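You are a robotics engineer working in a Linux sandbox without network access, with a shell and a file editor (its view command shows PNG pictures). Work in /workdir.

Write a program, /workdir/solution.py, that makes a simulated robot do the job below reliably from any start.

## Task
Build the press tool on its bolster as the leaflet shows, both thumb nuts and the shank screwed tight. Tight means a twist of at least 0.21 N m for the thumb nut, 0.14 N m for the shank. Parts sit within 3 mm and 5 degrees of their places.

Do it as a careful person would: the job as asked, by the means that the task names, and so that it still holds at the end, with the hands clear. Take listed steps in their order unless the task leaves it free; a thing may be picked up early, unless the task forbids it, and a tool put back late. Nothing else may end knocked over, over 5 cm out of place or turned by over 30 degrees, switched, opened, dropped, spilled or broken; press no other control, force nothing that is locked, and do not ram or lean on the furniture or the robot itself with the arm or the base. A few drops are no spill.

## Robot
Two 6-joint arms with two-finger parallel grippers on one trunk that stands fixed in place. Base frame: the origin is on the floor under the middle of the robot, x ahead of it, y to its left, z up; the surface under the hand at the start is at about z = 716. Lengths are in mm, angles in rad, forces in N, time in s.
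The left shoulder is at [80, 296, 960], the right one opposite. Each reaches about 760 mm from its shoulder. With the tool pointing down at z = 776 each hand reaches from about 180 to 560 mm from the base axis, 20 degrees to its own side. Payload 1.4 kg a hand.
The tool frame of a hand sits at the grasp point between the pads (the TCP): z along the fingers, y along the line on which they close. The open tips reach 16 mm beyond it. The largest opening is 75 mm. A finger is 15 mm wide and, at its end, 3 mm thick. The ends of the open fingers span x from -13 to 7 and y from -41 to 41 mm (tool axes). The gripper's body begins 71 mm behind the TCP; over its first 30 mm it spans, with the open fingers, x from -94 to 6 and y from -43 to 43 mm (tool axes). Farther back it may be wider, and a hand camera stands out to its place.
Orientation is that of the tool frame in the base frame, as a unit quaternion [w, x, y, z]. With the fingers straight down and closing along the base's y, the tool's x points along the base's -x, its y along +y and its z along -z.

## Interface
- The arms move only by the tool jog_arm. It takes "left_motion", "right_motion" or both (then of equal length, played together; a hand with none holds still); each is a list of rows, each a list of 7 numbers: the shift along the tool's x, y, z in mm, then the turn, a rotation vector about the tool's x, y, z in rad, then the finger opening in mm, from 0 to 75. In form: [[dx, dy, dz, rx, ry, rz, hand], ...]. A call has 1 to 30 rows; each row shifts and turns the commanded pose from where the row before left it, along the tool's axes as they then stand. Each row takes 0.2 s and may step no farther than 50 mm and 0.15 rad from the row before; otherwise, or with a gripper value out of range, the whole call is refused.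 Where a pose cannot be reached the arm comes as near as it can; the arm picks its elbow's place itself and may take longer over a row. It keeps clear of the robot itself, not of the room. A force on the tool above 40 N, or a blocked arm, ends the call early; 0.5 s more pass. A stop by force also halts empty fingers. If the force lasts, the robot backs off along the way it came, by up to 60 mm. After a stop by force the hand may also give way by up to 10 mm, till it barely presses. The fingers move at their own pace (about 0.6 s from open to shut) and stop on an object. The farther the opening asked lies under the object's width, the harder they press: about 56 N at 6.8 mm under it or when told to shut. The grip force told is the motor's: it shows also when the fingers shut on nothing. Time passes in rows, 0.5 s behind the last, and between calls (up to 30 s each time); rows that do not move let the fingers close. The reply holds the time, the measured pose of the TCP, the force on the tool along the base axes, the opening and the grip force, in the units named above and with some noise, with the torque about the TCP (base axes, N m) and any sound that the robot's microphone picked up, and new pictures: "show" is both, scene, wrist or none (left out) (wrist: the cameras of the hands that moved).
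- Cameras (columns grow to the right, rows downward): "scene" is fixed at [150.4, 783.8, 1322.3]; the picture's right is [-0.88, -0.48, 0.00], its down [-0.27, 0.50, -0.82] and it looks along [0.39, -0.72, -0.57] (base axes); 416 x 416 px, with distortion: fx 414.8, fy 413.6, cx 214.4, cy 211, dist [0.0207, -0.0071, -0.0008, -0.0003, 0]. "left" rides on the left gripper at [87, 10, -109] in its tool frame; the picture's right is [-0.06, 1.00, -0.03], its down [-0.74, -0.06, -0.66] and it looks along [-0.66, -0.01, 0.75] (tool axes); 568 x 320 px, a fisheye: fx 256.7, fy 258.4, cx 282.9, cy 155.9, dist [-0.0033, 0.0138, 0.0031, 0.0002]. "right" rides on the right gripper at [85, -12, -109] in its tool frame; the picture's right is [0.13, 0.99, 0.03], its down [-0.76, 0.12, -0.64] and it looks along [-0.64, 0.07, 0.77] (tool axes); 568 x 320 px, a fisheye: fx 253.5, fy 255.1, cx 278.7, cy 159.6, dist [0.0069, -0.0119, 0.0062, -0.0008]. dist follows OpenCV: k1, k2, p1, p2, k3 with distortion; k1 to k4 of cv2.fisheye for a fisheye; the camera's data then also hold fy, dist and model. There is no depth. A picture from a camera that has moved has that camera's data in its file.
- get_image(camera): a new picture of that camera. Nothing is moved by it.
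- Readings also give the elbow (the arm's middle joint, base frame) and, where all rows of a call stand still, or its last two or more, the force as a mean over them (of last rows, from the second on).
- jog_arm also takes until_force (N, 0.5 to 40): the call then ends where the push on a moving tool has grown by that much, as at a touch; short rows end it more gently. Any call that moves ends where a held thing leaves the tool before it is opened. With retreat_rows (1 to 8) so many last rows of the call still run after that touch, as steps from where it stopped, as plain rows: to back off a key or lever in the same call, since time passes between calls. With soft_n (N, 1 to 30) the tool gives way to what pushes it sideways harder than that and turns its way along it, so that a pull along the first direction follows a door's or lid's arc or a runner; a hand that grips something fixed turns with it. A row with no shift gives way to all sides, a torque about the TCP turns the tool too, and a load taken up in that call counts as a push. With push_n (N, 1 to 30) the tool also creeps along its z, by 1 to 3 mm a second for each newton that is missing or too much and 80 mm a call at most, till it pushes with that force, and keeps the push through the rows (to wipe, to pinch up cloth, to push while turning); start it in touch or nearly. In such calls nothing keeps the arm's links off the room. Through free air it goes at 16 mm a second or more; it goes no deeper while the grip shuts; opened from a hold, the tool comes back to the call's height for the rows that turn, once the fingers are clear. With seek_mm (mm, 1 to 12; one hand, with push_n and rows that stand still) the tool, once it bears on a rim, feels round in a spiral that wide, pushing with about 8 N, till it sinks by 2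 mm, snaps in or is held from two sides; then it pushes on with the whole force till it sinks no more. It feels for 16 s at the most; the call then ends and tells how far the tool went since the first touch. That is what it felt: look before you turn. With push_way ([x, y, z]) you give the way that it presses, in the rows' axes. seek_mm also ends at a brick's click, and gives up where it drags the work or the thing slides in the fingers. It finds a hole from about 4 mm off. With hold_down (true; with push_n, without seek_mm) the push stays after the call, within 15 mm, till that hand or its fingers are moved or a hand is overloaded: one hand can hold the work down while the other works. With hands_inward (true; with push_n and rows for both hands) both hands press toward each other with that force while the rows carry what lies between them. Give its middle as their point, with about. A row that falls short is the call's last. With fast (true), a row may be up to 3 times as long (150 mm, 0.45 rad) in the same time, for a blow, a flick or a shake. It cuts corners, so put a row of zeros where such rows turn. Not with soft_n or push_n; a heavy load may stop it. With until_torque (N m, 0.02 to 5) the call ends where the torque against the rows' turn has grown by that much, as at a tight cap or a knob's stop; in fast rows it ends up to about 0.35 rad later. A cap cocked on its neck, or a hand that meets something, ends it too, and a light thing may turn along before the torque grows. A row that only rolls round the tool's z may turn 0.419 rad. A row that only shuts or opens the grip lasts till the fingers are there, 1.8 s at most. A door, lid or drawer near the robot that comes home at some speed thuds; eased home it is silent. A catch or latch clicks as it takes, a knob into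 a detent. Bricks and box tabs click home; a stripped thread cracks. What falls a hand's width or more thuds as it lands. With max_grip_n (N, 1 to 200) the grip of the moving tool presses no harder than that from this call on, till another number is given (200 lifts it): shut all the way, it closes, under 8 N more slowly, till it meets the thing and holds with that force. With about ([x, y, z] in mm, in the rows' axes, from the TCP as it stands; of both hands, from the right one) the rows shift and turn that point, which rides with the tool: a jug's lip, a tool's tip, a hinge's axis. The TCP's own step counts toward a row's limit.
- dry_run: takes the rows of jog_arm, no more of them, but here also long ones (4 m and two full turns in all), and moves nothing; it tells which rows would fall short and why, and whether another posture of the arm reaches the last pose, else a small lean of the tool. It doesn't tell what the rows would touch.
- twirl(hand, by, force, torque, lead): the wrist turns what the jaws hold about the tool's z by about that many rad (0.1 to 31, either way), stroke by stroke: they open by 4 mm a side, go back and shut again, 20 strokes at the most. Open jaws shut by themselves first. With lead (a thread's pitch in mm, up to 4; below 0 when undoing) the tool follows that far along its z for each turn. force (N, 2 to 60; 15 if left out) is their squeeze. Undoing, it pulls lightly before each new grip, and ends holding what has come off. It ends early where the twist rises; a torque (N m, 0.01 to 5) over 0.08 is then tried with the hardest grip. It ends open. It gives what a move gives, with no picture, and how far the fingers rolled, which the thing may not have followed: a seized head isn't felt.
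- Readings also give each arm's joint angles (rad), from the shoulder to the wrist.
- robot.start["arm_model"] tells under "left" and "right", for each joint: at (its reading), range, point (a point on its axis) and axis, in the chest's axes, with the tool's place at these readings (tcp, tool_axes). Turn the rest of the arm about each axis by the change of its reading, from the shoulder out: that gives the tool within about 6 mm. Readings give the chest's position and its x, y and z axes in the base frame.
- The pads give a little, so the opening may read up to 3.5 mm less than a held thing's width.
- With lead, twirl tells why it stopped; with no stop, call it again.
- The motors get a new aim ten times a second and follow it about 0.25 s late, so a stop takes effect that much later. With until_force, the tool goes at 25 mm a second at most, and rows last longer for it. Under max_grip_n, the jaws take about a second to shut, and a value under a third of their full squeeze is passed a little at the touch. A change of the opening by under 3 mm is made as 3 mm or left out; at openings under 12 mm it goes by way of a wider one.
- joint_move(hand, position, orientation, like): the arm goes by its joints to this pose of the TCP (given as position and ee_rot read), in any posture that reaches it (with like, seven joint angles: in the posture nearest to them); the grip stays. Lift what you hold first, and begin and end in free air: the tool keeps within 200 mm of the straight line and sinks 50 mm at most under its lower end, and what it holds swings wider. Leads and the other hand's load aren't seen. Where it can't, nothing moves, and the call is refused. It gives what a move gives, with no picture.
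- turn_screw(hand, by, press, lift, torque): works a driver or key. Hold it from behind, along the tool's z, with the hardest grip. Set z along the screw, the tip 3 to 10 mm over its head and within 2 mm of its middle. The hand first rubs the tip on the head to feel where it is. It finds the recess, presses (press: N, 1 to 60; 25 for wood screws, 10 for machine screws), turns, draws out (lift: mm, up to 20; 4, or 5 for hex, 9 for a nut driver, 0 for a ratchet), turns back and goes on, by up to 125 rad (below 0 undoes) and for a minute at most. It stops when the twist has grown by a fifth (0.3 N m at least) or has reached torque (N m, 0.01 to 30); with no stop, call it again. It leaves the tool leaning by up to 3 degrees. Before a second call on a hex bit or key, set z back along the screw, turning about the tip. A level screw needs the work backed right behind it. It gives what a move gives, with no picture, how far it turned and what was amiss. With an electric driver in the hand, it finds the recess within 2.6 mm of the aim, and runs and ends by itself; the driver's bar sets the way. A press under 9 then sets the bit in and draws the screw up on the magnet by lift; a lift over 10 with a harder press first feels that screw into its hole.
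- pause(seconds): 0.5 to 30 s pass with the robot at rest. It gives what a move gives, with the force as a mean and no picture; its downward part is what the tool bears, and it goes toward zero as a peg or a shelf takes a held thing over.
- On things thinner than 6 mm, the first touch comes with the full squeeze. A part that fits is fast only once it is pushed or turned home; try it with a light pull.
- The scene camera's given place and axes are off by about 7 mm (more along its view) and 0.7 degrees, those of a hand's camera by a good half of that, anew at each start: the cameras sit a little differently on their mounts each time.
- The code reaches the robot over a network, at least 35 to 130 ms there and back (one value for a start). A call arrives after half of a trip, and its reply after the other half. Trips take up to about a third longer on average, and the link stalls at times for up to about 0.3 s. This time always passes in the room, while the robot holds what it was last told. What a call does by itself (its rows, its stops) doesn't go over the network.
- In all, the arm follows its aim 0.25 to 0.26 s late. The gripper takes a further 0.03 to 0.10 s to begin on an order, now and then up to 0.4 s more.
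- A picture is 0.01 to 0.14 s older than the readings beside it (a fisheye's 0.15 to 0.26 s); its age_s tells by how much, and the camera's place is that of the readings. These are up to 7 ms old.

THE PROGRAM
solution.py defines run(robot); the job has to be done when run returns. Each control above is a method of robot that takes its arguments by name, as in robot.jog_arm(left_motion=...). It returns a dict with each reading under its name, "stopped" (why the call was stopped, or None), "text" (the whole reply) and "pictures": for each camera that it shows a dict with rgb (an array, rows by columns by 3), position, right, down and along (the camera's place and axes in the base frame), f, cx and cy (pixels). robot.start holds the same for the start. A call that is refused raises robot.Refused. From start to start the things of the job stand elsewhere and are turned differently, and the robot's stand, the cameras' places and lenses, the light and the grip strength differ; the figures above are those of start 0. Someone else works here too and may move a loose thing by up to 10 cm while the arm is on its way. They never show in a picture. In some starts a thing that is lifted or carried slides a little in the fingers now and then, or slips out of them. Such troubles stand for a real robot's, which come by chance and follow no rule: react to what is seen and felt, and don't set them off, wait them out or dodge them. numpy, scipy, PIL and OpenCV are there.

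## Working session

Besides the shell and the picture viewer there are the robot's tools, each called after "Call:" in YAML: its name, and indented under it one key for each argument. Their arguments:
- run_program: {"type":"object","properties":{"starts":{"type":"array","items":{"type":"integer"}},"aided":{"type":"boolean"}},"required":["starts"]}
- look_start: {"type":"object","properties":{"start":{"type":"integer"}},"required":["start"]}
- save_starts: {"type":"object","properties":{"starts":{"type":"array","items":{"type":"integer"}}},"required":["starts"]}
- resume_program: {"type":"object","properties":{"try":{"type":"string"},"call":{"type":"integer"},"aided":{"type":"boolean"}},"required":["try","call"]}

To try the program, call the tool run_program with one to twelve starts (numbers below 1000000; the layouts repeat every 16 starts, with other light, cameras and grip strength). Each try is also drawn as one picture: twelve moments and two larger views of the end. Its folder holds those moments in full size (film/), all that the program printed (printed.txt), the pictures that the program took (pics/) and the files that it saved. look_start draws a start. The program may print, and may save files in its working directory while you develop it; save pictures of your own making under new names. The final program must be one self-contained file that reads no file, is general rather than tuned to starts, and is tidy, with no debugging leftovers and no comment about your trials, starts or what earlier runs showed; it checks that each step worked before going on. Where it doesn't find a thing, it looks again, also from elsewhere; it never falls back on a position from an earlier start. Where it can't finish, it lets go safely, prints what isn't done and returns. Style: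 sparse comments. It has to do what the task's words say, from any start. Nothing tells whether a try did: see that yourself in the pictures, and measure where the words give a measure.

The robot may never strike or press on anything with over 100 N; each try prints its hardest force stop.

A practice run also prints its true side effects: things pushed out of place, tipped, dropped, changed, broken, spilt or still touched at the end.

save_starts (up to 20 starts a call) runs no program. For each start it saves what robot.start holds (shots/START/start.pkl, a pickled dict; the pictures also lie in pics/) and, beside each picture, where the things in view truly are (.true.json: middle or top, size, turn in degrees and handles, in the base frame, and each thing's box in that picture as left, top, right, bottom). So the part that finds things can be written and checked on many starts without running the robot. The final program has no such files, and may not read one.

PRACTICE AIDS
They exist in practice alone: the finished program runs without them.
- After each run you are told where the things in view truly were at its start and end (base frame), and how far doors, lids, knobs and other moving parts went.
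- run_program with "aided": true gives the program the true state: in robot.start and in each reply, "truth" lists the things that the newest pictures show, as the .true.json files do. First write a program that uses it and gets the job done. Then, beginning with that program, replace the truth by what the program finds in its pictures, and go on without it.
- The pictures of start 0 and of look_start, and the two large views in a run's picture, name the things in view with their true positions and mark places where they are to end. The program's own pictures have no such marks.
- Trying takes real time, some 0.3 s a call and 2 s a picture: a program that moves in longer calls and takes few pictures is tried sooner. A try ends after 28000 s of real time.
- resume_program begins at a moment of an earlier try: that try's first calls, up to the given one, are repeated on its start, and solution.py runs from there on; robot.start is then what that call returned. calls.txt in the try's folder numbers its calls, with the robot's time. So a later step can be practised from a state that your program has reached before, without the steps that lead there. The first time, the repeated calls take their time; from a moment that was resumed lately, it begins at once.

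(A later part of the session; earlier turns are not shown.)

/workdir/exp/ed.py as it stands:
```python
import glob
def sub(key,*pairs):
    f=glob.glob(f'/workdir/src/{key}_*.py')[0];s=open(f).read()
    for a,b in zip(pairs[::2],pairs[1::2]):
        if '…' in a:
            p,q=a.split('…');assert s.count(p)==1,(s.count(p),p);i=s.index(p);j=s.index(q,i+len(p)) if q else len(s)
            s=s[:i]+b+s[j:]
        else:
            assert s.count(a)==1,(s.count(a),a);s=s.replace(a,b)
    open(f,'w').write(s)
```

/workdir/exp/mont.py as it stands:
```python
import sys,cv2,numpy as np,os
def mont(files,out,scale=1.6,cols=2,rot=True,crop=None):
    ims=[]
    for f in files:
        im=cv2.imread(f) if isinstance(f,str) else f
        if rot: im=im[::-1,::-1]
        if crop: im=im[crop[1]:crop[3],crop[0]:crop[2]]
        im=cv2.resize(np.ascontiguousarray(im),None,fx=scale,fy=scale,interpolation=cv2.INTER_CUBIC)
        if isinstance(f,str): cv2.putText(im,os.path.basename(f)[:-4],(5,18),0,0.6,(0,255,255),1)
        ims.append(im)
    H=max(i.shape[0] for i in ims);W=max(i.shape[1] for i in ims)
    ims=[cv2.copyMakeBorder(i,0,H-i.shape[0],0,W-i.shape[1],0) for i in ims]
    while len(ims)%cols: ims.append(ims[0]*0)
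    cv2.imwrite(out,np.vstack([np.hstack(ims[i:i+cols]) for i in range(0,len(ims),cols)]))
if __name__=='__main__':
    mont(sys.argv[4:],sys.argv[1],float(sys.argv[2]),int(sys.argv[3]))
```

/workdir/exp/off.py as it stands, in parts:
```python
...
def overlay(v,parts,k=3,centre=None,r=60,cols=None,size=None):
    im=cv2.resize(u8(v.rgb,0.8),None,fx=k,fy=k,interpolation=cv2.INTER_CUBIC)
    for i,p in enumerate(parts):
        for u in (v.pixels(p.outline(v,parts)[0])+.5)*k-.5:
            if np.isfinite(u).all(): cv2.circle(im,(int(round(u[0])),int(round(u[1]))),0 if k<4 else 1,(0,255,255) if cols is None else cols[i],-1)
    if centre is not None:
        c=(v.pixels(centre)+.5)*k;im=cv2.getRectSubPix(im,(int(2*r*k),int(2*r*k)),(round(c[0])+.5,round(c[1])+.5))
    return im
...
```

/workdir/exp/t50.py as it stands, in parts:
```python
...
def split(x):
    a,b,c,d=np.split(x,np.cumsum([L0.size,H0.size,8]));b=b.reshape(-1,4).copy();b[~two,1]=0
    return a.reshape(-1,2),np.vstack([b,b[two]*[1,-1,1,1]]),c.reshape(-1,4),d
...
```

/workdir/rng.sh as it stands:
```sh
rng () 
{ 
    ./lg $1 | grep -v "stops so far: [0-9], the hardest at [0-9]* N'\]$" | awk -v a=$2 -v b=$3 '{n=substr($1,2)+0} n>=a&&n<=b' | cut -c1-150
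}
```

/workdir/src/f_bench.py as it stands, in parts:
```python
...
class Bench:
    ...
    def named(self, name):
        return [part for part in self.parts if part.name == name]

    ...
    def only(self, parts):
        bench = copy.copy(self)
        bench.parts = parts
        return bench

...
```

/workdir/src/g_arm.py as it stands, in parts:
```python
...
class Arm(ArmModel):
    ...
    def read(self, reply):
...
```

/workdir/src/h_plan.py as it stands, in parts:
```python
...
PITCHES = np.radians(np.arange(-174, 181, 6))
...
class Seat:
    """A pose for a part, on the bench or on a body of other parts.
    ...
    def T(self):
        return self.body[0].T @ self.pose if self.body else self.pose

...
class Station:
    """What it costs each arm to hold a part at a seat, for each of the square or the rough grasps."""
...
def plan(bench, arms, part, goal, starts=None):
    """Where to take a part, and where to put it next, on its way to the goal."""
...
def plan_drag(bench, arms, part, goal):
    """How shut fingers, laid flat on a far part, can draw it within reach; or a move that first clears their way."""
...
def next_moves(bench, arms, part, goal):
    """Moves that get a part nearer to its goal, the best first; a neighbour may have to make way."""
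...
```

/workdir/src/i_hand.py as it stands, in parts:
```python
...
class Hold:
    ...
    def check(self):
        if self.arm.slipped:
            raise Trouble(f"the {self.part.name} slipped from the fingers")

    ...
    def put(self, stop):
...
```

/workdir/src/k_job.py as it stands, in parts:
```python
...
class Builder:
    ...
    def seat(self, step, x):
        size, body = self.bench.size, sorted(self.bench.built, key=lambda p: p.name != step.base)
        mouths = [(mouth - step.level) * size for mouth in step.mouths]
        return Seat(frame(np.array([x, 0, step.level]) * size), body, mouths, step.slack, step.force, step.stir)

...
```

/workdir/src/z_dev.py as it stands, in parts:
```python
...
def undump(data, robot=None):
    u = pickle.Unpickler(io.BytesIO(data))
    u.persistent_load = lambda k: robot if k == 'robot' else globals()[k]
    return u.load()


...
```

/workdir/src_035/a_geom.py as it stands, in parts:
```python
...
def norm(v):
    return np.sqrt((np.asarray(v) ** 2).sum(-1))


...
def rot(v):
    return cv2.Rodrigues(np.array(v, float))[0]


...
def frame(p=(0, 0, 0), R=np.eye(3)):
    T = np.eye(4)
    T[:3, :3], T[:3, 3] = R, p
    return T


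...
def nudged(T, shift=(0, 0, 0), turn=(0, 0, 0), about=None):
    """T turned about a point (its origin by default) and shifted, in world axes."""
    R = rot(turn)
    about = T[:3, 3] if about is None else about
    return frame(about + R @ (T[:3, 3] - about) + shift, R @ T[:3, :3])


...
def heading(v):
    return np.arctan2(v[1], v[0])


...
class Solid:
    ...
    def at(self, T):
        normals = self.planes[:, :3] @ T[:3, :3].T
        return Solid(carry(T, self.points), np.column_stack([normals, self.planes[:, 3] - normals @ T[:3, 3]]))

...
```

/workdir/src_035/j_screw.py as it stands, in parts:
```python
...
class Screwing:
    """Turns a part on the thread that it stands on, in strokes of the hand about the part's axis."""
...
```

```bash
cd /workdir/exp; export OMP_NUM_THREADS=1; cat t20.py | head -60; cat > t70.py <<'E'
exec(open('/workdir/exp/off.py').read())
L=[]
def note(*a): L.append(a)
B=undump(open('../runs/036_start34/0268_state_fit_spacer.pkl','rb').read())
bench,arms=B.bench,B.arms
_,step,x=B.tasks[0];goal=B.seat(step,x)
for p in bench.parts: print(p.name,p.centre.round(),round(np.degrees(heading(p.T[:3,0]))))
part=min(bench.named('spacer'),key=lambda p:p.centre[0]);others=[p for p in bench.parts if p is not part]
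fixed=bench.built+bench.named('rack')
for h in np.arange(-0.9,0.91,0.15):
    d=-rot(h*Z)@X;o=[]
    for length in range(16,260,8):
        e=part.at(nudged(part.T,length*d))
        if min(map(e.gap_to,others))<16: break
        S=Station(bench.only(fixed),arms,part,Seat(e.T))
        for k in (0,1):
          for g in range(len(PITCHES)):
            if np.isfinite(S.costs[k,g]): S.check(k,g)
        if np.isfinite(S.costs).any(): o.append((length,round(S.costs.min(),1)))
    print(round(h,2),length,o[:6])
E
time python t70.py
```

```text
from off import *
import off,types
np.set_printoptions(precision=1)
L=[];off.note=lambda *a:L.append(a)
def fake(s):
    arms=survey_of(s)[0];b=pickle.load(open(f'cache/b{s}.pkl','rb'));b.built=b.named('bolster');b.missed=[]
    b.resize(b.size);renew(b.parts,b.size)
    for a in arms:
        a.__class__=Arm;a.sign=1 if a.side=='left' else -1;a.berths={"other arm":45,"body":25}
        a.parking=frame([200, 500 * a.sign, 230], tool_axes(0.9 * a.sign));a.held=None;a.grasp=np.eye(4)
        a.q=a.postures(a.parking);a.command=a.q.copy();a.gap=a.opening=0;a.bias[:]=0
    arms[0].partner,arms[1].partner=arms[::-1]
    return arms,b
def goal_of(bench,step,x):
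    return Builder.seat(types.SimpleNamespace(bench=bench),step,x)
if __name__=='__main__':
  for s in map(int,sys.argv[1:]):
    arms,bench=fake(s);size=bench.size;out=[];t=time.time()
    for step in STEPS:
        for x in step.places:
            goal=goal_of(bench,step,x)
            c=[p for p in bench.named(step.name) if p not in bench.built]
            if not c: continue
            part=min(c,key=lambda p:norm(p.T[:3,3]-goal.T[:3,3]));txt=[];cost=0
            for _ in range(8):
                stops=next(filter(None,next_moves(bench,arms,part,goal)),None)
                if not stops: txt.append('FAIL'+str(part.centre.round()));cost=99;break
                if isinstance(stops,Drag):
                    txt.append('DRAG'+str(stops.shift.round())+str([l[2] for l in L if l[0]=='  drags'][-1]).replace('None','-').replace(', ',''));cost+=9;part.put(nudged(part.T,stops.shift));continue
                a,b=stops;u=L[-1][2];cost+=u[0][3]+u[1][3]+2
                txt.append((a.part.name[:3]+'!')*(a.part is not part)+'LR'[u[0][1]]+str(u[0][2])+'^'*int(b.lift>0))
                a.part.put(b.seat.T)
                if b.seat is goal: break
            else: txt.append('LOOP')
            if cost>6.5: out.append(step.name[:3]+':'+'>'.join(txt)+f'({cost-2:.1f})')
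            part.put(goal.T);bench.built.append(part)
            if step.thread:
                try:
                    S=Screwing(bench,arms,part,goal,step.thread);out.append(f'[{L[-1][1]}{L[-1][2][0]}{np.degrees(L[-1][3]):.0f}]')
                except Failure: out.append('[NOSCREW]')
                part.put(goal.T@frame(-step.thread.length*Z))
    print(s%16,round(time.time()-t),*out)
rack [596. 144.  12.] 99
dowel [ 600. -146.   32.] 122
dowel [561. -83.  32.] 122
pillar [619. 173.  52.] 99
pillar [610. 223.  52.] 99
head plate [ 390. -336.    6.] 35
punch plate [ 557. -406.   23.] 135
stripper plate [ 384. -503.    5.] 173
die plate [ 581. -114.   28.] 122
bolster [ 581. -114.   11.] 122
spring [522. 268.  21.] 0
thumb nut [414. 213.   8.] 0
thumb nut [448. 119.   8.] 0
spring [791. 238.  21.] 0
bush [394. 125.  12.] 0
thin punch [542. 339.  23.] 0
thick punch [ 569. -277.   23.] 0
bush [435. 289.  12.] 0
thin punch [460.  72.  23.] 0
shank [ 379. -101.   12.] 93
spacer [660.  23.   5.] 0
spacer [731. 140.   5.] 0
-0.9 16 []
-0.75 16 []
-0.6 16 []
-0.45 16 []
-0.3 16 []
-0.15 16 []
0.0 32 [(16, np.float64(3.1)), (24, np.float64(3.3))]
0.15 80 [(16, np.float64(2.4)), (24, np.float64(2.4)), (32, np.float64(2.2)), (40, np.float64(2.1)), (48, np.float64(1.7)), (56, np.float64(1.4))]
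0.3 72 [(16, np.float64(2.3)), (24, np.float64(2.0)), (32, np.float64(1.8)), (40, np.float64(1.5)), (48, np.float64(1.3)), (56, np.float64(1.1))]
0.45 72 [(16, np.float64(3.2)), (24, np.float64(2.6)), (32, np.float64(2.0)), (40, np.float64(1.9)), (48, np.float64(1.2)), (56, np.float64(1.1))]
0.6 72 [(16, np.float64(2.7)), (24, np.float64(2.3)), (32, np.float64(1.9)), (40, np.float64(1.6)), (48, np.float64(1.3)), (56, np.float64(1.1))]
0.75 72 [(16, np.float64(2.7)), (24, np.float64(2.1)), (32, np.float64(1.7)), (40, np.float64(1.6)), (48, np.float64(1.3)), (56, np.float64(1.2))]
0.9 80 [(16, np.float64(2.7)), (24, np.float64(2.0)), (32, np.float64(1.7)), (40, np.float64(1.6)), (48, np.float64(1.6)), (56, np.float64(1.2))]
real	0m4.562s
user	0m4.489s
sys	0m0.052s
```

```bash
cd /workdir/exp; export OMP_NUM_THREADS=1; cat > p71.py <<'E'
from ed import sub
sub('h','def plan_drag(bench, arms, part, goal):','def plan_drag(bench, arm, part, goal):',
'''    arm = min(arms, key=lambda arm: norm(part.centre - arm.base))
''','',
'plan(bench.only(fixed + [part]), arms, part, goal, ends)','plan(bench.only(fixed + [part]), [arm, arm.partner], part, goal, ends)',
'''    yield plan_drag(bench, arms, part, goal)
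''','''    for arm in sorted(arms, key=lambda arm: norm(part.centre - arm.base)):
        yield plan_drag(bench, arm, part, goal)
''')
E
python p71.py; cat > t71.py <<'E'
# planner flow from a state dump
from off import *
import off
np.set_printoptions(precision=1)
L=[];off.note=lambda *a:L.append(a)
for f in sys.argv[1:]:
    B=undump(open(f,'rb').read());B=B[0] if isinstance(B,tuple) else B
    bench,arms=B.bench,B.arms;out=[];t=time.time()
    for action,step,x in B.tasks:
            if action!='fit': continue
            goal=B.seat(step,x)
            c=[p for p in bench.named(step.name) if p not in bench.built]
            if not c: continue
            part=min(c,key=lambda p:norm(p.T[:3,3]-goal.T[:3,3]));txt=[];cost=0
            for _ in range(8):
                stops=next(filter(None,next_moves(bench,arms,part,goal)),None)
                if not stops: txt.append('FAIL'+str(part.centre.round()));cost=99;break
                if isinstance(stops,Drag):
                    txt.append('DRAG'+stops.arm.side[0]+str(stops.shift.round())+str([l[2] for l in L if l[0]=='  drags'][-1]).replace('None','-').replace(', ',''));cost+=9;part.put(nudged(part.T,stops.shift));continue
                a,b=stops;u=L[-1][2];cost+=u[0][3]+u[1][3]+2
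                txt.append((a.part.name[:3]+'!')*(a.part is not part)+a.arm.side[0].upper()+str(u[0][2])+'^'*int(b.lift>0))
                a.part.put(b.seat.T)
                if b.seat is goal: break
            else: txt.append('LOOP')
            if cost>6.5: out.append(step.name[:3]+':'+'>'.join(txt)+f'({cost-2:.1f})')
            part.put(goal.T);bench.built.append(part)
            if step.thread:
                try:
                    S=Screwing(bench,arms,part,goal,step.thread);out.append(f'[{L[-1][1]}{L[-1][2][0]}{np.degrees(L[-1][3]):.0f}]')
                except Failure: out.append('[NOSCREW]')
                part.put(goal.T@frame(-step.thread.length*Z))
    print(f.split('/')[-2],round(time.time()-t),*out)
E
python t71.py ../runs/036_start34/0268_state_fit_spacer.pkl; cat ../src/z_dev.py
```

```text
# ---------------------------------------------------------------- development only
import pickle, sys, types, io, base64, zlib, time, traceback
np.set_printoptions(precision=1, suppress=True, linewidth=200)
DEV = types.SimpleNamespace(calls=0, time=0.0, log=None, replies=[], pics=0, cap=9000, began=time.time())


def note(*a):
    if DEV.log is None:
        DEV.log = open('log.txt', 'w')
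    print(f'[{DEV.calls} {DEV.time:.0f}]', *(f'{x:.2f}' if isinstance(x, (float, np.floating)) else x for x in a), file=DEV.log, flush=True)


class Spy:
    def __init__(self, robot):
        self._r, self.start, self.Refused = robot, robot.start, robot.Refused

    def __getattr__(self, name):
        def call(**k):
            if time.time() - DEV.began > DEV.cap:
                raise RuntimeError('wall cap')
            DEV.calls += 1
            o = getattr(self._r, name)(**k)
            DEV.time = o.get('time', DEV.time)
            DEV.last = o if 'left_position' in o else DEV.last
            DEV.replies.append((DEV.calls, name, k, {a: b for a, b in o.items() if a != 'pictures'}))
            odd = [l for l in o['text'].splitlines() if not l.startswith(('time:', 'left_', 'right_', 'chest', 'left joints allow', 'right joints allow', 'stops so far'))]
            if name != 'get_image' and (odd or o.get('stopped')):
                note('!!', name, o.get('stopped'), odd)
            return o
        return call


class Dumper(pickle.Pickler):
    def persistent_id(self, obj):
        if isinstance(obj, Spy):
            return 'robot'
        if isinstance(obj, type) and globals().get(obj.__name__) is obj and obj.__module__ == Solid.__module__:
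            return obj.__name__

    def reducer_override(self, obj):
        if isinstance(obj, View):
            d = {k: v for k, v in obj.__dict__.items() if k not in ('open_pixels', 'colours', 'grain', 'rgb')}
            white = obj.arm.white if hasattr(obj, 'arm') else 1
            d['_png'] = cv2.imencode('.png', (obj.rgb * white).round().clip(0, 255).astype(np.uint8))[1].tobytes(), white
            return object.__new__, (type(obj),), d
        return NotImplemented


def _view_state(self, d):
    png, white = d.pop('_png', (None, None))
    self.__dict__.update(d)
    if png is not None:
        self.rgb = (cv2.imdecode(np.frombuffer(png, np.uint8), 1) / white).astype(np.float32)


View.__setstate__ = _view_state


def dump(name, obj):
    with open(f'{DEV.calls:04d}_{name.replace(" ", "_")}.pkl', 'wb') as f:
        Dumper(f, 4).dump(obj)


def undump(data, robot=None):
    u = pickle.Unpickler(io.BytesIO(data))
    u.persistent_load = lambda k: robot if k == 'robot' else globals()[k]
    return u.load()


def felt(arm):
    return np.array(DEV.last[arm.side + '_ft_force']), np.array(DEV.last[arm.side + '_torque']) * 1e3


final_run = globals().get('run')


def run(robot):
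    robot, t = Spy(robot), time.time()
    DEV.last, DEV.began = robot.start, t
    try:
        (globals().get('experiment') or final_run)(robot)
    except Exception:
        note(traceback.format_exc())
        print("EXC", traceback.format_exc().splitlines()[-1])
    finally:
        note('END wall', time.time() - t)
        pickle.dump(DEV.replies, open('replies.pkl', 'wb'))


def true_of(arm, part):
    if not getattr(DEV, 'aided', 0):
        return ''
    things = arm.robot.get_image(camera=arm.side).get('truth', [])
    things = things if isinstance(things, list) else sum(things.values(), [])
    return [(t['centre'], t['yaw'], t['tilt']) for t in things if part.name in str(t.get('name', t))]Traceback (most recent call last):
  File "/workdir/exp/t71.py", line 16, in <module>
    stops=next(filter(None,next_moves(bench,arms,part,goal)),None)
  File "/workdir/src/h_plan.py", line 338, in next_moves
    yield plan_drag(bench, arm, part, goal)
          ~~~~~~~~~^^^^^^^^^^^^^^^^^^^^^^^^
  File "/workdir/src/h_plan.py", line 323, in plan_drag
    return plan_aside(bench, arms, blocking[0]) if blocking else Drag(arm, part, inv(part.T) @ T, shift)
                             ^^^^
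NameError: name 'arms' is not defined. Did you mean: 'arm'?
```

```bash
cd /workdir/exp; export OMP_NUM_THREADS=1; cat > p72.py <<'E'
from ed import sub
sub('h','def plan_drag(bench, arm, part, goal):','def plan_drag(bench, arms, arm, part, goal):',
'[arm, arm.partner], part, goal, ends)','arms, part, goal, ends)','yield plan_drag(bench, arm, part','yield plan_drag(bench, arms, arm, part')
E
python p72.py; python t71.py ../runs/036_start34/0268_state_fit_spacer.pkl; ls ../runs/*/*survey.pkl | awk -F'start' '{split($2,a,"/"); if (a[1]%16==2) print $0}'
```

```text
036_start34 26 spa:DRAGr[-56. -30.   0.][--0-0-0-0-0-0-0-0-0-0---------------------------------------------]>R36^(12.6) spa:pil!L30>pil!L30>DRAGl[-55.  33.   0.][----------0000000000----------------------------------------------]>L42^(21.9) str:R0>L48(7.3) spr:DRAGl[-128.   11.    0.][------------------------------------------------000000000010------]>L36>R30^(16.8) pun:R18>L30>L54(16.4) thi:L0>R-30(7.2) thi:R36(7.0) hea:R12>L30>L54(16.1) [7r30] [8r30] sha:R60(4.6) [7r30]
../runs/030_start98/0075_survey.pkl
../runs/036_start18/0075_survey.pkl
../runs/036_start34/0075_survey.pkl
```

```bash
cd /workdir; cat exp/res.py; cat build.py; python build.py exp/res.py runs/036_start18/1279_state_fit_punch_plate.pkl && ls -la solution.py
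```

```text
def resumed(robot):
    job=undump(STATE,robot)
    job.arms[0].partner, job.arms[1].partner = job.arms[::-1]
    job.bench.resize(job.bench.size)
    for p in job.bench.parts:
        p.shape=job.bench.shapes[p.name];p.put(p.T)
    for arm in job.arms:
        arm.read(robot.start)
    if hasattr(job,'tasks'): job.tasks=[(a,next(s for s in STEPS if s.name==t.name),x) for a,t,x in job.tasks]
    return job
def experiment(robot):
    job=resumed(robot)
    try: job.build()
    except Failure as why: note("FAILURE",why);print("FAILURE",why)
    job.retire()
"""build.py [final | experiment.py [state.pkl]]"""
import sys, glob, re, base64, zlib
text = ''.join(open(f).read() for f in sorted(glob.glob('/workdir/src/[a-y]_*.py')))
if sys.argv[1:] == ['final']:
    text = re.sub(r'(?m)^ *(note|dump)\(.*\n', '', text).rstrip() + '\n'
else:
    text += '\n\n' + open('/workdir/src/z_dev.py').read()
    if len(sys.argv) > 2:
        text += f"\nSTATE = zlib.decompress(base64.b64decode({base64.b64encode(zlib.compress(open(sys.argv[2], 'rb').read()))!r}))\n"
        text += f"DEV.calls = {int(sys.argv[2].split('/')[-1][:4])}\n"
    if len(sys.argv) > 1:
        text += '\n' + open(sys.argv[1]).read()
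compile(text, 'solution.py', 'exec')
open('/workdir/solution.py', 'w').write(text)
print(len(text.splitlines()), 'lines', len(text), 'bytes')
2482 lines 615212 bytes
-rw-r--r-- 1 agent agent 615212 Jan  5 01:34 solution.py
```

Call:
resume_program:
  try: "036_start18"
  call: 1279

```text
start 18: the program ran to its end; ended at 5240 s after 2611 calls; force stops 1, the hardest at 40 N; side effects: pt head is still touched; picture: runs/037_start18/film.png
truly, at the start (base frame, mm): guide pillar middle [607.0, 237.0, 779.0], turned -81.0 degrees; long dowel middle [624.0, 138.0, 759.0], turned -122.0 degrees; brass spacer middle [656.0, 32.0, 732.0], turned 73.0 degrees; pillar spring middle [785.0, 249.0, 748.0], turned -27.0 degrees; bronze guide bush middle [389.0, 130.0, 738.0], turned -163.0 degrees; guide pillar middle [615.0, 188.0, 779.0], turned 110.0 degrees; long dowel middle [633.0, 88.0, 759.0], turned 67.0 degrees; brass spacer middle [726.0, 150.0, 732.0], turned -97.0 degrees; pillar spring middle [515.0, 275.0, 748.0], turned 73.0 degrees; bronze guide bush middle [427.0, 295.0, 738.0], turned -71.0 degrees; die plate middle [384.0, 29.0, 733.0], turned -88.0 degrees; stripper plate middle [388.0, -497.0, 732.0], turned 174.0 degrees; punch plate middle [560.0, -398.0, 750.0], turned 135.0 degrees; thin punch middle [534.0, 346.0, 750.0], turned 41.0 degrees; thick punch middle [569.0, -268.0, 750.0], turned 59.0 degrees; thin punch middle [455.0, 78.0, 750.0], turned -87.0 degrees
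truly, at the end (base frame, mm): guide pillar middle [551.0, -64.0, 779.0], turned -128.0 degrees; pillar spring middle [621.0, -176.0, 769.0], turned -158.0 degrees; bronze guide bush middle [620.0, -176.0, 802.0], turned 176.0 degrees; guide pillar middle [621.0, -176.0, 779.0], turned 40.0 degrees; pillar spring middle [551.0, -64.0, 769.0], turned 29.0 degrees; bronze guide bush middle [551.0, -64.0, 802.0], turned -112.0 degrees; die plate middle [586.0, -120.0, 755.0], turned -58.0 degrees; stripper plate middle [586.0, -120.0, 776.0], turned 122.0 degrees; punch plate middle [586.0, -121.0, 820.0], turned -58.0 degrees; thin punch middle [576.0, -105.0, 797.0], turned 144.0 degrees; thick punch middle [586.0, -121.0, 797.0], turned 9.0 degrees; thin punch middle [596.0, -136.0, 797.0], turned -171.0 degrees; head plate middle [581.0, -117.0, 856.0], turned 121.0 degrees; thumb nut middle [408.0, 219.0, 734.0], turned 149.0 degrees; thumb nut middle [443.0, 125.0, 734.0], turned -7.0 degrees; shank middle [377.0, -95.0, 739.0], turned 94.0 degrees
Trying again: the left arm was stopped: out of reach.
Trying again: the head plate does not go in.
Trying again: the head plate does not go in.
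Trying again: the head plate does not go in.
Trying again: the head plate does not go in.
Trying again: the head plate does not go in.
Trying again: the head plate does not go in.
EXC RuntimeError: wall cap
```

```bash
cd /workdir; ./sm 037 18 | cut -c1-200 | head -70; ls runs/037_start18 | grep state
```

```text
== 18
1297 punch g-0.2 L4:0.4 L4:0.2
1330 punch g-0.2 L4:0.8 L4:0.6
1359 punch g-0.2 1367 !! held up 31.1 6.2 5 4.9 L4:2.3 L4:2.5 1376 !! coarse 0.38 0 -2 0 1380 !! coarse 0.36 0 -2 0
1383 punch g-0.2 1384 !! coarse 0.34 0 -2 0 1396 !! held up 26.7 5 4.4 4.6 1403 !! held up 22.5 19 4.8 4.9 4.8 1410 !! held up 25.8 10 12.4 11.1 P(-2.4 1.8 -11.2) P(-0.6 -0.2 1.1) 1449 !! held up -5.7
1518 thin g-1.2 1531 !! coarse 0.51 -4 -6 0 1531 !! again -0.5 10.1 3.2 6.1 -5.5 8.8 1533 !! coarse 0.52 -4 -4 0 1535 !! again 1.2 2 -2.5 0.9 1.4 1.7 1537 !! coarse 0.51 -4 -4 0 1537 !! again -0.7 9.5
1570 thin g-1.2 1576 !! again 0.1 -3.5 0.4 -1.3 0.9 8.7 L4:0.8
1600 thin g-1.2 P(-0.4 1.7 0.0) 1638 !! coarse 0.60 -4 -2 0 1638 !! again 8 4.2 -2.2 -4.6 10.1 1.2 1640 !! coarse 0.60 -4 -2 0 1641 !! again 2.6 2.3 -0.4 -0.8 -0.1 1.9 P(-0.1 0.1 -9.2) 1649 !! again -
1664 thick g-1.4 1673 !! coarse 0.49 -4 2 0 1673 !! again 6 0.3 9 3.2 -2.3 -4.7 1675 !! again 0.8 -0.1 2.1 1.3 -0.2 -1.7 P(-0.2 -0.4 -4.3) L6:0.9 L6:1.2 1696 !! coarse 0.46 0 0 0 1696 !! again -13.8 9
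1724 head g-0.2 L4:1
1747 head g-0.2 L4:1 1774 !! coarse 0.48 0 2 0 1774 !! again 2.8 -8.3 2 6.5 -3.9 5.6 1776 !! again 1.8 -2.1 -0.7 0 0.8 -0.9
1786 head g-0.2 L4:0.9 1804 !! coarse 0.44 0 2 0 1804 !! again 1.7 -5.7 0.2 2.4 -1.2 6.3 1806 !! coarse 0.44 0 2 0 1810 !! coarse 0.31 -6 4 0
1816 head g-0.2 1817 !! again -0.5 -1.7 1.1 -0.4 0 -0.9 P(-11.3 12.2 0.8) 1898 !! jog_arm None 'left hand out of reach, approached as far as the arm can: row 2 (row 2: the arm would meet the other arm
1279_state_fit_punch_plate.pkl
1503_state_fit_thin_punch.pkl
1556_state_fit_thin_punch.pkl
1652_state_fit_thick_punch.pkl
1712_state_fit_head_plate.pkl
```

```bash
cd /workdir; . ./rng.sh; rng 037_start18 1808 1905 | grep -v -E "route|trim" | cut -c1-200 | head -150; ls runs/037_start18 | awk -F_ '$1>=1808 && $1<1930' | tr '\n' ' '
```

```text
[1808 2574] reach 1 [-0.9 0.1 -2.3] [0.2 0.2 -0.1] 0.70
[1810 2575] look 0 [0 0 0 0 0 0]
[1810 2575] align 2 [-0.5 -0.3 -1.1 -3.3 0.4 1.2] 0.36
[1810 2575] !! coarse 0.31 [-6 4 0]
[1810 2575] align 2 [5 1.3 -1.5 -5.3 3.9 -3.8] 0.63
[1810 2575] align 1 [1 0.4 -0.1 0 0 0] 0.77
[1810 2575] confirm [0 0.4 11.4] 0.86 0.20
[1810 2575] reach 0 [1 0 -4.8] [-0.2 -0.1 0.5] 1.17
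[1811 2576] reach 0 [4.6 -0.1 -0.1] [-0.5 -0.9 0.1] 3.48
[1813 2579] reach 1 [-1 -2.4 0.4] [0 0.6 -0.2] 1.99
[1814 2581] reach 2 [0.2 1.5 0.5] [0.1 0.6 0.1] 1.30
[1815 2583] reach 3 [0 0.5 0] [-0.3 0.7 -0.1] 0.84
[1816 2584] GRIP head plate -0.18 [-0.1 -0.8 0]
[1817 2584] look 0 [0 0 0 0 0 0]
[1817 2584] align 2 [0.3 1 -0.6 0.8 -0.1 1.7] 0.70
[1817 2584] !! again [-0.5 -1.7 1.1 -0.4 0 -0.9]
[1819 2586] look 0 [0 0 0 0 0 0]
[1819 2586] align 2 [0.3 1.1 -0.6 0.7 0 1.7] 0.70
[1819 2586] track [0 0] 0 [-0.1 0.1 0 -0.1 0.5 7.1] 0.97
[1819 2586] way 7.11 [(array([595., 152., 23]), np.int64(0), 54, np.float64(0.0)), (array([578., -115., 93]), np.int64(0), 54, np.float64(5.11))]
[1823 2594] look 1 [0 -0.7 0.6 -1.2 -1.1 -0.7]
[1823 2594] align 4 [0.7 -2.2 0 -4 -1 -10.6] 0.90
[1823 2594] lookout 8 1.94 1.19 [468.6 -196.3 127.5] [-210.9 -46.9 78.9]
[1826 2599] look 10 [-0.1 0.1 0.1 0.9 -0.2 -1]
[1826 2599] align 4 [-1.6 -1.9 0.4 4.7 4.4 -4.8] 0.61
[1827 2599] look 1 [0 -0.8 0.7 -1.4 -1.2 -0.9]
[1827 2599] align 4 [0.7 -2.4 0.1 -4.4 -0.8 -10.6] 0.88
[1828 2599] look 12 [-0.1 0 -0.1 0.8 0 -1.5]
[1828 2599] align 4 [-1.7 -2 0.3 4.4 4.2 -4.7] 0.61
[1828 2599] align 17 [0.1 -0.2 0 -0.6 -1 -1.3] 0.75
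[1828 2599] align 17 [-1.2 -0.5 1.1 0.4 2.3 -0.5] 0.70
[1828 2599] base [0.3 -0.4 0.2 -4 -0.7 1.4] 0.80
[1828 2599] align 1 [-0.2 0.2 -0.1 1.1 1 -1] 0.90
[1828 2599] align 1 [1 -0.4 -0.1 -2.4 -1 1.7] 0.88
[1828 2599] track [0 0] 0 [0.4 0 -0.2 0.3 7 7.9] 0.83
[1828 2599] SIGHT [-10.7 12.3 21.8] [57.3 55.3 19.9]
[1828 2599] reach 0 [10.5 -12.1 7.5] [-3.5 -3.5 -1.3] 10.23
[1830 2603] reach 1 [10.9 -12 8.1] [-3.5 -3.3 -0.8] 10.33
[1832 2605] reach 2 [13.7 -9.7 7.6] [-2.8 -3.8 0.4] 10.37
[1834 2608] reach 3 [13.8 -9.5 7.5] [-2.5 -4.1 -0.1] 10.34
[1836 2610] reach 4 [13.7 -9.2 7.6] [-2.5 -4 -0.1] 10.23
[1838 2613] reach 5 [13.4 -9.6 7.2] [-2.4 -4 -0.2] 10.15
[1840 2616] reach 6 [12.9 -9.6 7.4] [-2.3 -3.9 -0.1] 9.94
[1842 2618] reach 7 [12.9 -9.6 7.3] [-2.2 -3.9 0] 9.93
[1844 2621] reach 8 [12.2 -10.2 7.2] [-1.9 -4.1 0.1] 9.85
[1845 2621] look 0 [0 0 0 0 0 0]
[1845 2621] align 4 [0.9 -1.6 -1.1 0.4 5.9 -4.1] 0.92
[1846 2621] look 13 [0 0.1 -0.1 0.3 -0.2 -1.2]
[1846 2621] align 4 [-1.9 -2 0.6 3 2.9 -4.7] 0.55
[1846 2621] align 17 [-0.1 -0.1 0 -1.2 1.8 -0.2] 0.71
[1846 2621] align 17 [-0.8 -0.8 0.9 4 4.8 -2.2] 0.59
[1846 2621] base [0.4 -0.4 0.3 -4.4 -0.9 1.8] 0.68
[1846 2621] align 1 [-0.3 0.2 -0.2 1.5 1.6 -1.5] 0.93
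[1846 2621] align 1 [1.7 -0.4 -0.1 -2.7 -0.6 2] 0.86
[1846 2621] track [0 0] 0 [0.1 0.1 0 -0.6 2.9 5] 0.78
[1846 2621] SIGHT [-13.3 11 22.2] [32 61.1 -6.6]
[1846 2621] reach 0 [13.1 -10.9 6.6] [-2 -3.8 1.6] 34.42
[1848 2625] reach 1 [13.3 -10.4 6.5] [-1.5 -4.3 0.2] 34.18
[1850 2628] reach 2 [12.3 -10.7 6.3] [-1.2 -4.4 -0.1] 32.96
[1852 2630] reach 3 [11.6 -11.3 6.2] [-1.3 -4.1 1.1] 32.73
[1854 2633] reach 4 [11.2 -10.9 6.4] [-1.3 -4 0.4] 31.62
[1856 2636] reach 5 [10.9 -11.4 6.1] [-1.5 -3.8 0.8] 31.88
[1858 2638] reach 6 [10.2 -11.6 6.3] [-1.6 -3.6 -0.4] 31.26
[1860 2641] reach 7 [10.3 -11.6 6.2] [-1.6 -3.7 -0.2] 31.38
[1862 2644] reach 8 [10.1 -11.7 6.3] [-1.6 -3.6 -0.5] 31.23
[1864 2647] reach 9 [10.2 -11.6 6.2] [-1.7 -3.5 -0.9] 31.11
[1866 2649] reach 10 [9.6 -11.5 6.4] [-1.7 -3.4 -1.4] 30.36
[1868 2651] look 1 [0.1 -0.2 0.2 -0.5 -0.6 -0.2]
[1868 2651] align 4 [0.5 0.1 0.9 1.7 2.5 -5] 0.67
[1869 2651] look 10 [-0.2 0.2 0.2 0.3 -0.2 -0.7]
[1869 2651] align 4 [-1.6 -2.2 0.4 3 2.3 -4.3] 0.55
[1869 2651] align 17 [1.1 -1.8 0 1.8 1.6 -0.6] 0.66
[1869 2651] align 17 [-1.3 -1.1 1.6 5.8 4.6 -3.6] 0.57
[1869 2651] base [0.2 -0.3 0 -0.4 0.9 0] 0.57
[1869 2651] align 1 [-0.1 0.1 -0.1 0 0.3 0] 0.82
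[1869 2651] align 1 [1.7 -0.3 0.5 -3.6 -1.3 2.3] 0.74
[1869 2651] track [0 0] 0 [0.3 0.1 0 0.1 11.1 1.6] 0.67
[1869 2651] SIGHT [-11.3 12.2 21.9] [30.6 63 4.5]
[1869 2651] PECK head plate 0 [0 0] [-10.2 11.4 0.7] [-11.3 12.2] 0.82
[1869 2651] reach 0 [11.1 -12.1 7.4] [-2 -3.9 -0.3] 10.01
[1871 2656] reach 1 [9.7 -12.6 8.9] [-2.3 -3.7 -0.3] 10.10
[1873 2659] reach 2 [9.4 -12.7 8.9] [-2.4 -3.5 -0.2] 10.02
[1875 2662] reach 3 [9.1 -12.4 9.2] [-2.4 -3.5 -0.3] 9.92
[1877 2665] reach 4 [8.9 -12.6 9.2] [-2.4 -3.5 -0.4] 9.95
[1879 2668] reach 5 [9 -12.4 9.1] [-2.3 -3.5 -0.4] 9.84
[1881 2670] reach 6 [8.8 -12.8 8.9] [-2.3 -3.5 -0.5] 9.90
[1883 2673] reach 7 [8.5 -12.6 9.3] [-2.5 -3.4 -0.8] 9.90
[1885 2676] reach 8 [8.4 -12.7 9.2] [-2.3 -3.6 -0.7] 9.90
[1886 2676] look 1 [0.6 -1.1 1.2 -3 -4.2 -0.9]
[1886 2676] align 4 [1 -0.1 0.2 1.1 1.8 -3.4] 0.70
[1887 2676] look 14 [-0.1 0.2 -0.1 -0.2 -0.8 -1.5]
[1887 2676] align 4 [-1.6 -2.8 0.9 1.9 2.2 -3.6] 0.54
[1887 2676] align 17 [0.4 -0.9 0 1.1 1.9 -0.6] 0.55
[1887 2676] align 17 [-1 -1.3 1.3 3.2 7.3 -1] 0.61
[1887 2676] base [0.8 -1.1 0.2 -1 0.9 0.5] 0.75
[1887 2676] align 1 [0.3 -0.6 -0.2 0.1 0.7 -0.5] 0.88
[1887 2676] align 1 [0.8 0.7 -0.3 -2.6 -0.7 1.6] 0.78
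[1887 2676] track [0 0] 0 [0.1 0 -0.1 0.7 10.4 0.6] 0.72
[1887 2676] SIGHT [-9.6 13.2 21.6] [43.7 58.3 8.4]
[1887 2676] reach 0 [9.3 -13.1 7.1] [-2.7 -3.6 -2.1] 32.54
[1889 2681] reach 1 [9.5 -13 7.1] [-2.7 -3.5 -3.2] 32.75
[1891 2684] reach 2 [9.4 -12.3 6.9] [-2.2 -3.8 -4.2] 31.63
[1893 2686] reach 3 [8.9 -12.1 7.2] [-1.7 -4.1 -2.9] 30.51
[1895 2689] reach 4 [8.6 -12.2 7.2] [-1.9 -3.7 -0.8] 30.11
[1897 2692] reach 5 [-0.1 -0.7 7.3] [-0.6 -0.9 -2.4] 3.58
[1898 2693] !! jog_arm None ['left hand out of reach, approached as far as the arm can: row 2 (row 2: the arm would meet the other arm; short by 17.0 
[1898 2693] TROUBLE the left arm was stopped: out of reach 
[1902 2700] way 7.18 [(array([570., -104., 115]), np.int64(0), 54, np.float64(0.0)), (array([580., -118., 94]), np.int64(0), 54, np.float64(5.18))]
1810_confirm.pkl 1819_grip.pkl 1828_sight.pkl 1846_sight.pkl 1869_sight.pkl 1887_sight.pkl 1914_sight.pkl 
```

```bash
cd /workdir; . ./rng.sh; rng 037_start18 1819 1845 | grep -E "route|trim|lined" | cut -c1-200; cat src/g_arm.py; cd exp; export OMP_NUM_THREADS=1; python - <<'E'
exec(open('/workdir/exp/off.py').read())
ims=[]
for f in ('1828','1846'):
    shots,parts,part,seat=undump(open(f'../runs/037_start18/{f}_sight.pkl','rb').read())
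    ims.append(np.hstack([overlay(s,[part],1)[::-1,::-1] for s in shots]))
cv2.imwrite('/workdir/pics/v1.png',np.vstack(ims))
E
```

```text
[1820 2588] route 20.00 -73.43 3.05
[1820 2588] route 40.00 -53.43 4.04
[1820 2588] route 60.00 -33.43 5.95
[1820 2588] route 80.00 -13.43 9.24
[1820 2588] route 100.00 6.57 17.86
[1823 2594] route 0.00 -103.99 27.00
[1830 2603] trim [0 10 0 -91 -26 -3] left [0 11 -6 -80 -20 4]
[1832 2605] trim [0 9 0 -93 -22 5] left [1 9 -2 -90 2 5]
[1834 2608] trim [0 9 0 -94 0 7] left [0 10 -4 -89 -1 -2]
[1836 2610] trim [0 9 0 -93 0 0] left [0 8 1 -92 -1 0]
[1838 2613] trim [0 9 0 -92 0 0] left [1 11 -4 -87 1 -2]
[1840 2616] trim [0 10 0 -91 -2 -4] left [1 8 0 -89 0 -2]
[1842 2618] trim [0 9 0 -90 -3 0] left [1 9 -1 -89 -1 0]
[1844 2621] trim [3 8 0 -89 6 0] left [6 7 0 -86 12 -2]
# ---------------------------------------------------------------- moving an arm

ROW_SHIFT, ROW_TURN = 45.0, 0.142
APPROACH = np.array([1, 1, 1, -1, 1, 1])  # the way in which each joint comes to rest
IDLE = APPROACH * [0.6, 0.2, 0, 0.3, 0.5, 0.5]  # share of the friction that keeps the gears on one flank
RUN_UP = 0.013
SCATTER = np.array([1.2, 2.5, 4.5, 2.2, 1.5, 2.0]) * 1e-3

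# A joint's lead by: friction, friction under weight, weight, load, and local errors forward and back.
LEAD_MEAN = np.array([[8.3, 9.2, 8, 14.4, 15.5, 15], [1.7, 1.95, 1.7, 1.7, 1.7, 1.7], [0, -0.55, -0.45, -1.3, -5, 0],
                      [1] * 6, [0] * 6, [0] * 6]).T
LEAD_SPREAD = np.array([[2.5] * 6, [0.3] * 6, [0.3, 0.3, 0.4, 3, 3, 1], [0.3] * 6,
                        [1, 3, 3, 2, 1.5, 1.5], [1, 6, 4, 2, 1.5, 1.5]]).T


def tool_axes(yaw, tilt=0.0, side=0.0):
    """Fingers down with the camera opposite yaw; tilt leans the fingertips toward yaw."""
    return rot(yaw * Z) @ rot(-tilt * Y) @ rot(side * X) @ np.diag([-1.0, 1, -1])


class Arm(ArmModel):
    """Drives an arm by its joints, commanding each ahead of its goal by its friction and load."""

    def __init__(self, robot, side):
        super().__init__(side, robot.start)
        self.robot, self.sign = robot, 1 if side == "left" else -1
        self.command, self.synced = self.zero.copy(), True
        self.way = np.zeros(6)
        self.habit, self.habit_cov = LEAD_MEAN.copy(), LEAD_SPREAD[..., None] ** 2 * np.eye(6)
        self.held, self.grasp, self.load = None, np.eye(4), 0.0
        self.partner, self.parking = None, frame([200, 500 * self.sign, 230], tool_axes(0.9 * self.sign))
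        self.berths = {"other arm": 45, "body": 25}
        self.read(robot.start)
        self.opening = min(self.gap, 75)

    def read(self, reply):
        q = np.array(reply[self.side + "_joint angles"])[JOINTS]
        told = frame(reply[self.side + "_position"] - BENCH_HEIGHT * Z, quat_matrix(reply[self.side + "_ee_rot"]))
        T, J, _ = self.chain(q)
        scale = np.array([10, 10, 10, 1e3, 1e3, 1e3])
        J = J * scale[:, None]
        self.q = q + solve(J.T @ J + 1e6 * np.eye(6), J.T @ (offset(T, told) * scale))
        self.gap = reply[self.side + "_finger_gap"]
        self.twist = reply[self.side + "_torque"][2]

    @property
    def pose(self):
        return self.true_pose(self.q, self.command - self.q)

    @property
    def parked(self):
        return norm(offset(self.pose, self.parking)[:3]) < 60

    @property
    def slipped(self):
        return self.held and self.gap < self.held.shape.width - 3.5

    def rates(self):
        """How the held part, or else the tool, moves with each joint."""
        T, J, _ = self.chain(self.q)
        return np.vstack([J[:3] + cross(J[3:].T, T[:3, :3] @ self.grasp[:3, 3]).T, J[3:]])

    def rows_to(self, command, pace):
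        step = offset(self.chain(self.command)[0], self.chain(command)[0]) / pace
        for count in itertools.count(2 + int(max(norm(step[:3]) / ROW_SHIFT, norm(step[3:]) / ROW_TURN))):
            poses = [self.chain(q)[0] for q in np.linspace(self.command, command, count)]
            steps = np.array([[*D[:3, 3], *rotvec(D)] for D in (inv(a) @ b for a, b in zip(poses, poses[1:]))])
            if norm(steps[:, :3]).max() < 49 * pace and norm(steps[:, 3:]).max() < 0.148 * pace:
                self.command = command
                return steps.tolist()

    def send(self, commands, rest=0, wait=0, **options):
        low = np.maximum(self.limits[0] + 0.01, [-9, -9, STRAIGHT_ELBOW + 0.12, -9, -9, -9])
        pace, still = 2.2 if options.get("fast") else 1, [[0.0] * 6]
        steps = [step for command in commands for step in self.rows_to(command.clip(low, self.limits[1] - 0.01), pace)]
        rows = [step + [float(self.opening)] for step in still * wait + steps + still * rest]
        for k in range(0, len(rows), 30):
            reply = self.robot.jog_arm(**{self.side + "_motion": rows[k:k + 30]}, **options)
            self.read(reply)
            if reply["stopped"] or "out of reach" in reply["text"]:
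                self.command, self.synced = self.q.copy(), False
                for arm, obstacle in itertools.product((self, self.partner), self.berths):
                    arm.berths[obstacle] += 6 * (obstacle in reply["text"])
                raise Trouble(f"the {self.side} arm was stopped: {reply['stopped'] or 'out of reach'}")

    def sync(self):
        """Eases the joints by an absolute command, which ends any drift of the rows. Needs free air."""
        command = self.q + self.lead(self.q, IDLE)
        T = self.chain(command)[0]
        half = rotvec(T) / 2
        try:
            self.read(self.robot.joint_move(hand=self.side, position=(T[:3, 3] + BENCH_HEIGHT * Z).tolist(),
                                            orientation=[np.cos(norm(half)), *np.sin(norm(half)) * unit(half)],
                                            like=np.insert(command, 2, 0).tolist()))
            self.command, self.synced = command, True
        except self.robot.Refused as why:
            note("!! refused", why)
            self.ease()

    def lead_terms(self, q, way):
        weight, load = self.weight(q), 1e3 * self.load * self.chain(q)[1][2] / STIFFNESS
        return 1e-3 * np.array([way, way * abs(weight), weight, load, (1 + way) / 2, (1 - way) / 2]).T

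    def lead(self, q, way):
        """How far ahead to command joints that go this way (-1 to 1)."""
        return (self.habit * self.lead_terms(q, way)).sum(1)

    def learn(self, way, goal):
        """Kalman update of the leads from how far the joints came to rest from their goal."""
        terms = self.lead_terms(goal, way) * ((way != 0) | (abs(goal - self.q) > 2.5 * SCATTER))[:, None]
        spread = np.einsum("jab,jb->ja", self.habit_cov, terms)
        gain = spread / ((spread * terms).sum(1) + SCATTER ** 2)[:, None]
        self.habit += gain * (goal - self.q).clip(-5 * SCATTER, 5 * SCATTER)[:, None]
        self.habit_cov -= gain[:, :, None] * spread[:, None]
        self.habit_cov[:, 4:, 4:] += 0.03 * LEAD_SPREAD[:, 4:, None] ** 2 * np.eye(2)

    def follow(self, path, rest=0, **options):
        commands = []
        for a, b in zip([self.q, *path], path):
            self.way = np.clip(self.way + (b - a) / 0.002, -1, 1)
            commands.append(b + self.lead(b, self.way))
        if norm(path[-1] - self.q) > 0.3:
            self.habit[:, 4:] = self.habit_cov[:, 4:] = self.habit_cov[:, :, 4:] = 0
            self.habit_cov[:, 4:, 4:] = LEAD_SPREAD[:, 4:, None] ** 2 * np.eye(2)
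        self.send(commands, rest, **options)

    def line(self, A, B, step):
        """Joint angles along the straight way from pose A to pose B."""
        move = offset(A, B)
        shares = np.linspace(0, 1, int(max(norm(move[:3]), 150 * norm(move[3:])) / step) + 2)[1:]
        return [self.solve(nudged(A, t * move[:3], t * move[3:])) for t in shares]

    def ease(self):
        self.send([self.q + self.lead(self.q, IDLE)])

    def trim(self, need):
        """Turns some joints by small angles, each with a run-up so that it slides to its goal."""
        moving, goal = need != 0, self.q + need
        back = APPROACH * np.minimum(APPROACH * need - RUN_UP, 0) * moving
        start = self.q + back
        commands = [start + self.lead(start, np.where(back, -APPROACH, IDLE))] * 2 * int(back.any())
        if back[1]:
            self.send(commands[:1])
            self.learn(np.sign(back), start)
            commands, goal[1] = [], max(goal[1], self.q[1])
        lead = self.lead(goal, np.where(moving, APPROACH, IDLE))
        commands += [0.3 * start + 0.7 * goal + lead] + [goal + lead] * 3
        self.way = np.where(moving, APPROACH, self.way)
        self.send(commands + [goal + self.lead(goal, IDLE)])
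        self.learn(APPROACH * moving, goal)
        note("    trim", (need * 1e3).round(), "left", ((goal - self.q) * 1e3).round())

    def reach(self, T, within, above=0.0, tries=6, turn=0.015):
        """Brings the tool to T, judged at the held part's foot; with above, to where a dip ends at T.

        The tolerance widens with the tries. Returns the height by which something holds it up, if anything does.
        """
        habit, heights = (self.habit.copy(), self.habit_cov.copy()), [0.0, 0.0]
        for attempt in range(2 * tries + 1):
            rates, weigh = self.rates(), np.diag(1 / np.array([*within, 0.018, 0.018, turn]))
            miss = offset(self.pose @ self.grasp, T @ self.grasp) + above * rates[:, 1] / rates[2, 1]
            heights.append(-miss[2])
            if min(heights[-3:]) > max(1.25 * within[2] + 1.5, 0.6 * heights[-3]):
                self.habit, self.habit_cov = habit
                note("!! held up", np.array(heights[2:]))
                return heights[-1]
            if above:
                weigh[:2, 2] = -weigh[:2, :2] @ rates[:2, 1] / rates[2, 1]
            miss, rates = weigh @ miss, weigh @ rates
            note("    reach", attempt, miss[:3] * within, miss[3:], norm(miss))
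            if norm(miss) < max(1.25, 2.3 * attempt / tries) or attempt == 2 * tries:
                return 0.0
            choices = []
            for joints in np.array(list(itertools.product((0, 1), repeat=6)))[1:]:
                need = solve((rates * joints).T @ (rates * joints) + 50 * np.eye(6), (rates * joints).T @ miss)
                choices.append((norm(miss - rates @ need) ** 2 + ((rates * joints * SCATTER) ** 2).sum(), need * joints))
            self.trim(min(choices, key=lambda choice: choice[0])[1].clip(-0.12, 0.12))

    def dip(self, depth, force):
        """Lowers the tool by the shoulder alone, whose path friction cannot bend, and then presses."""
        rates, held = self.rates(), self.command.copy()
        shoulder = np.eye(6)[1]
        held[1] = (self.q + self.lead(self.q, APPROACH))[1]
        commands = [held - shoulder * d / rates[2, 1] for d in np.linspace(2, depth + 2, 2 + int(depth / 4))]
        self.send(commands + [commands[-1] - share * force * rates[2] / STIFFNESS for share in (0, 0.6, 1)])

    def grip(self, opening):
        self.opening = min(opening, 75)
        self.send([], 1, max_grip_n=200)

    def picture(self):
        return self.robot.get_image(camera=self.side)["pictures"][self.side]

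    def shoot(self):
        other, T = self.partner, self.partner.pose
        other_hand = [solid.at(T) for solid in other.hand(other.gap) + other.camera if not other.parked]
        return Shot(self.picture(), self, self.q, self.command - self.q, self.gap, other_hand)
```

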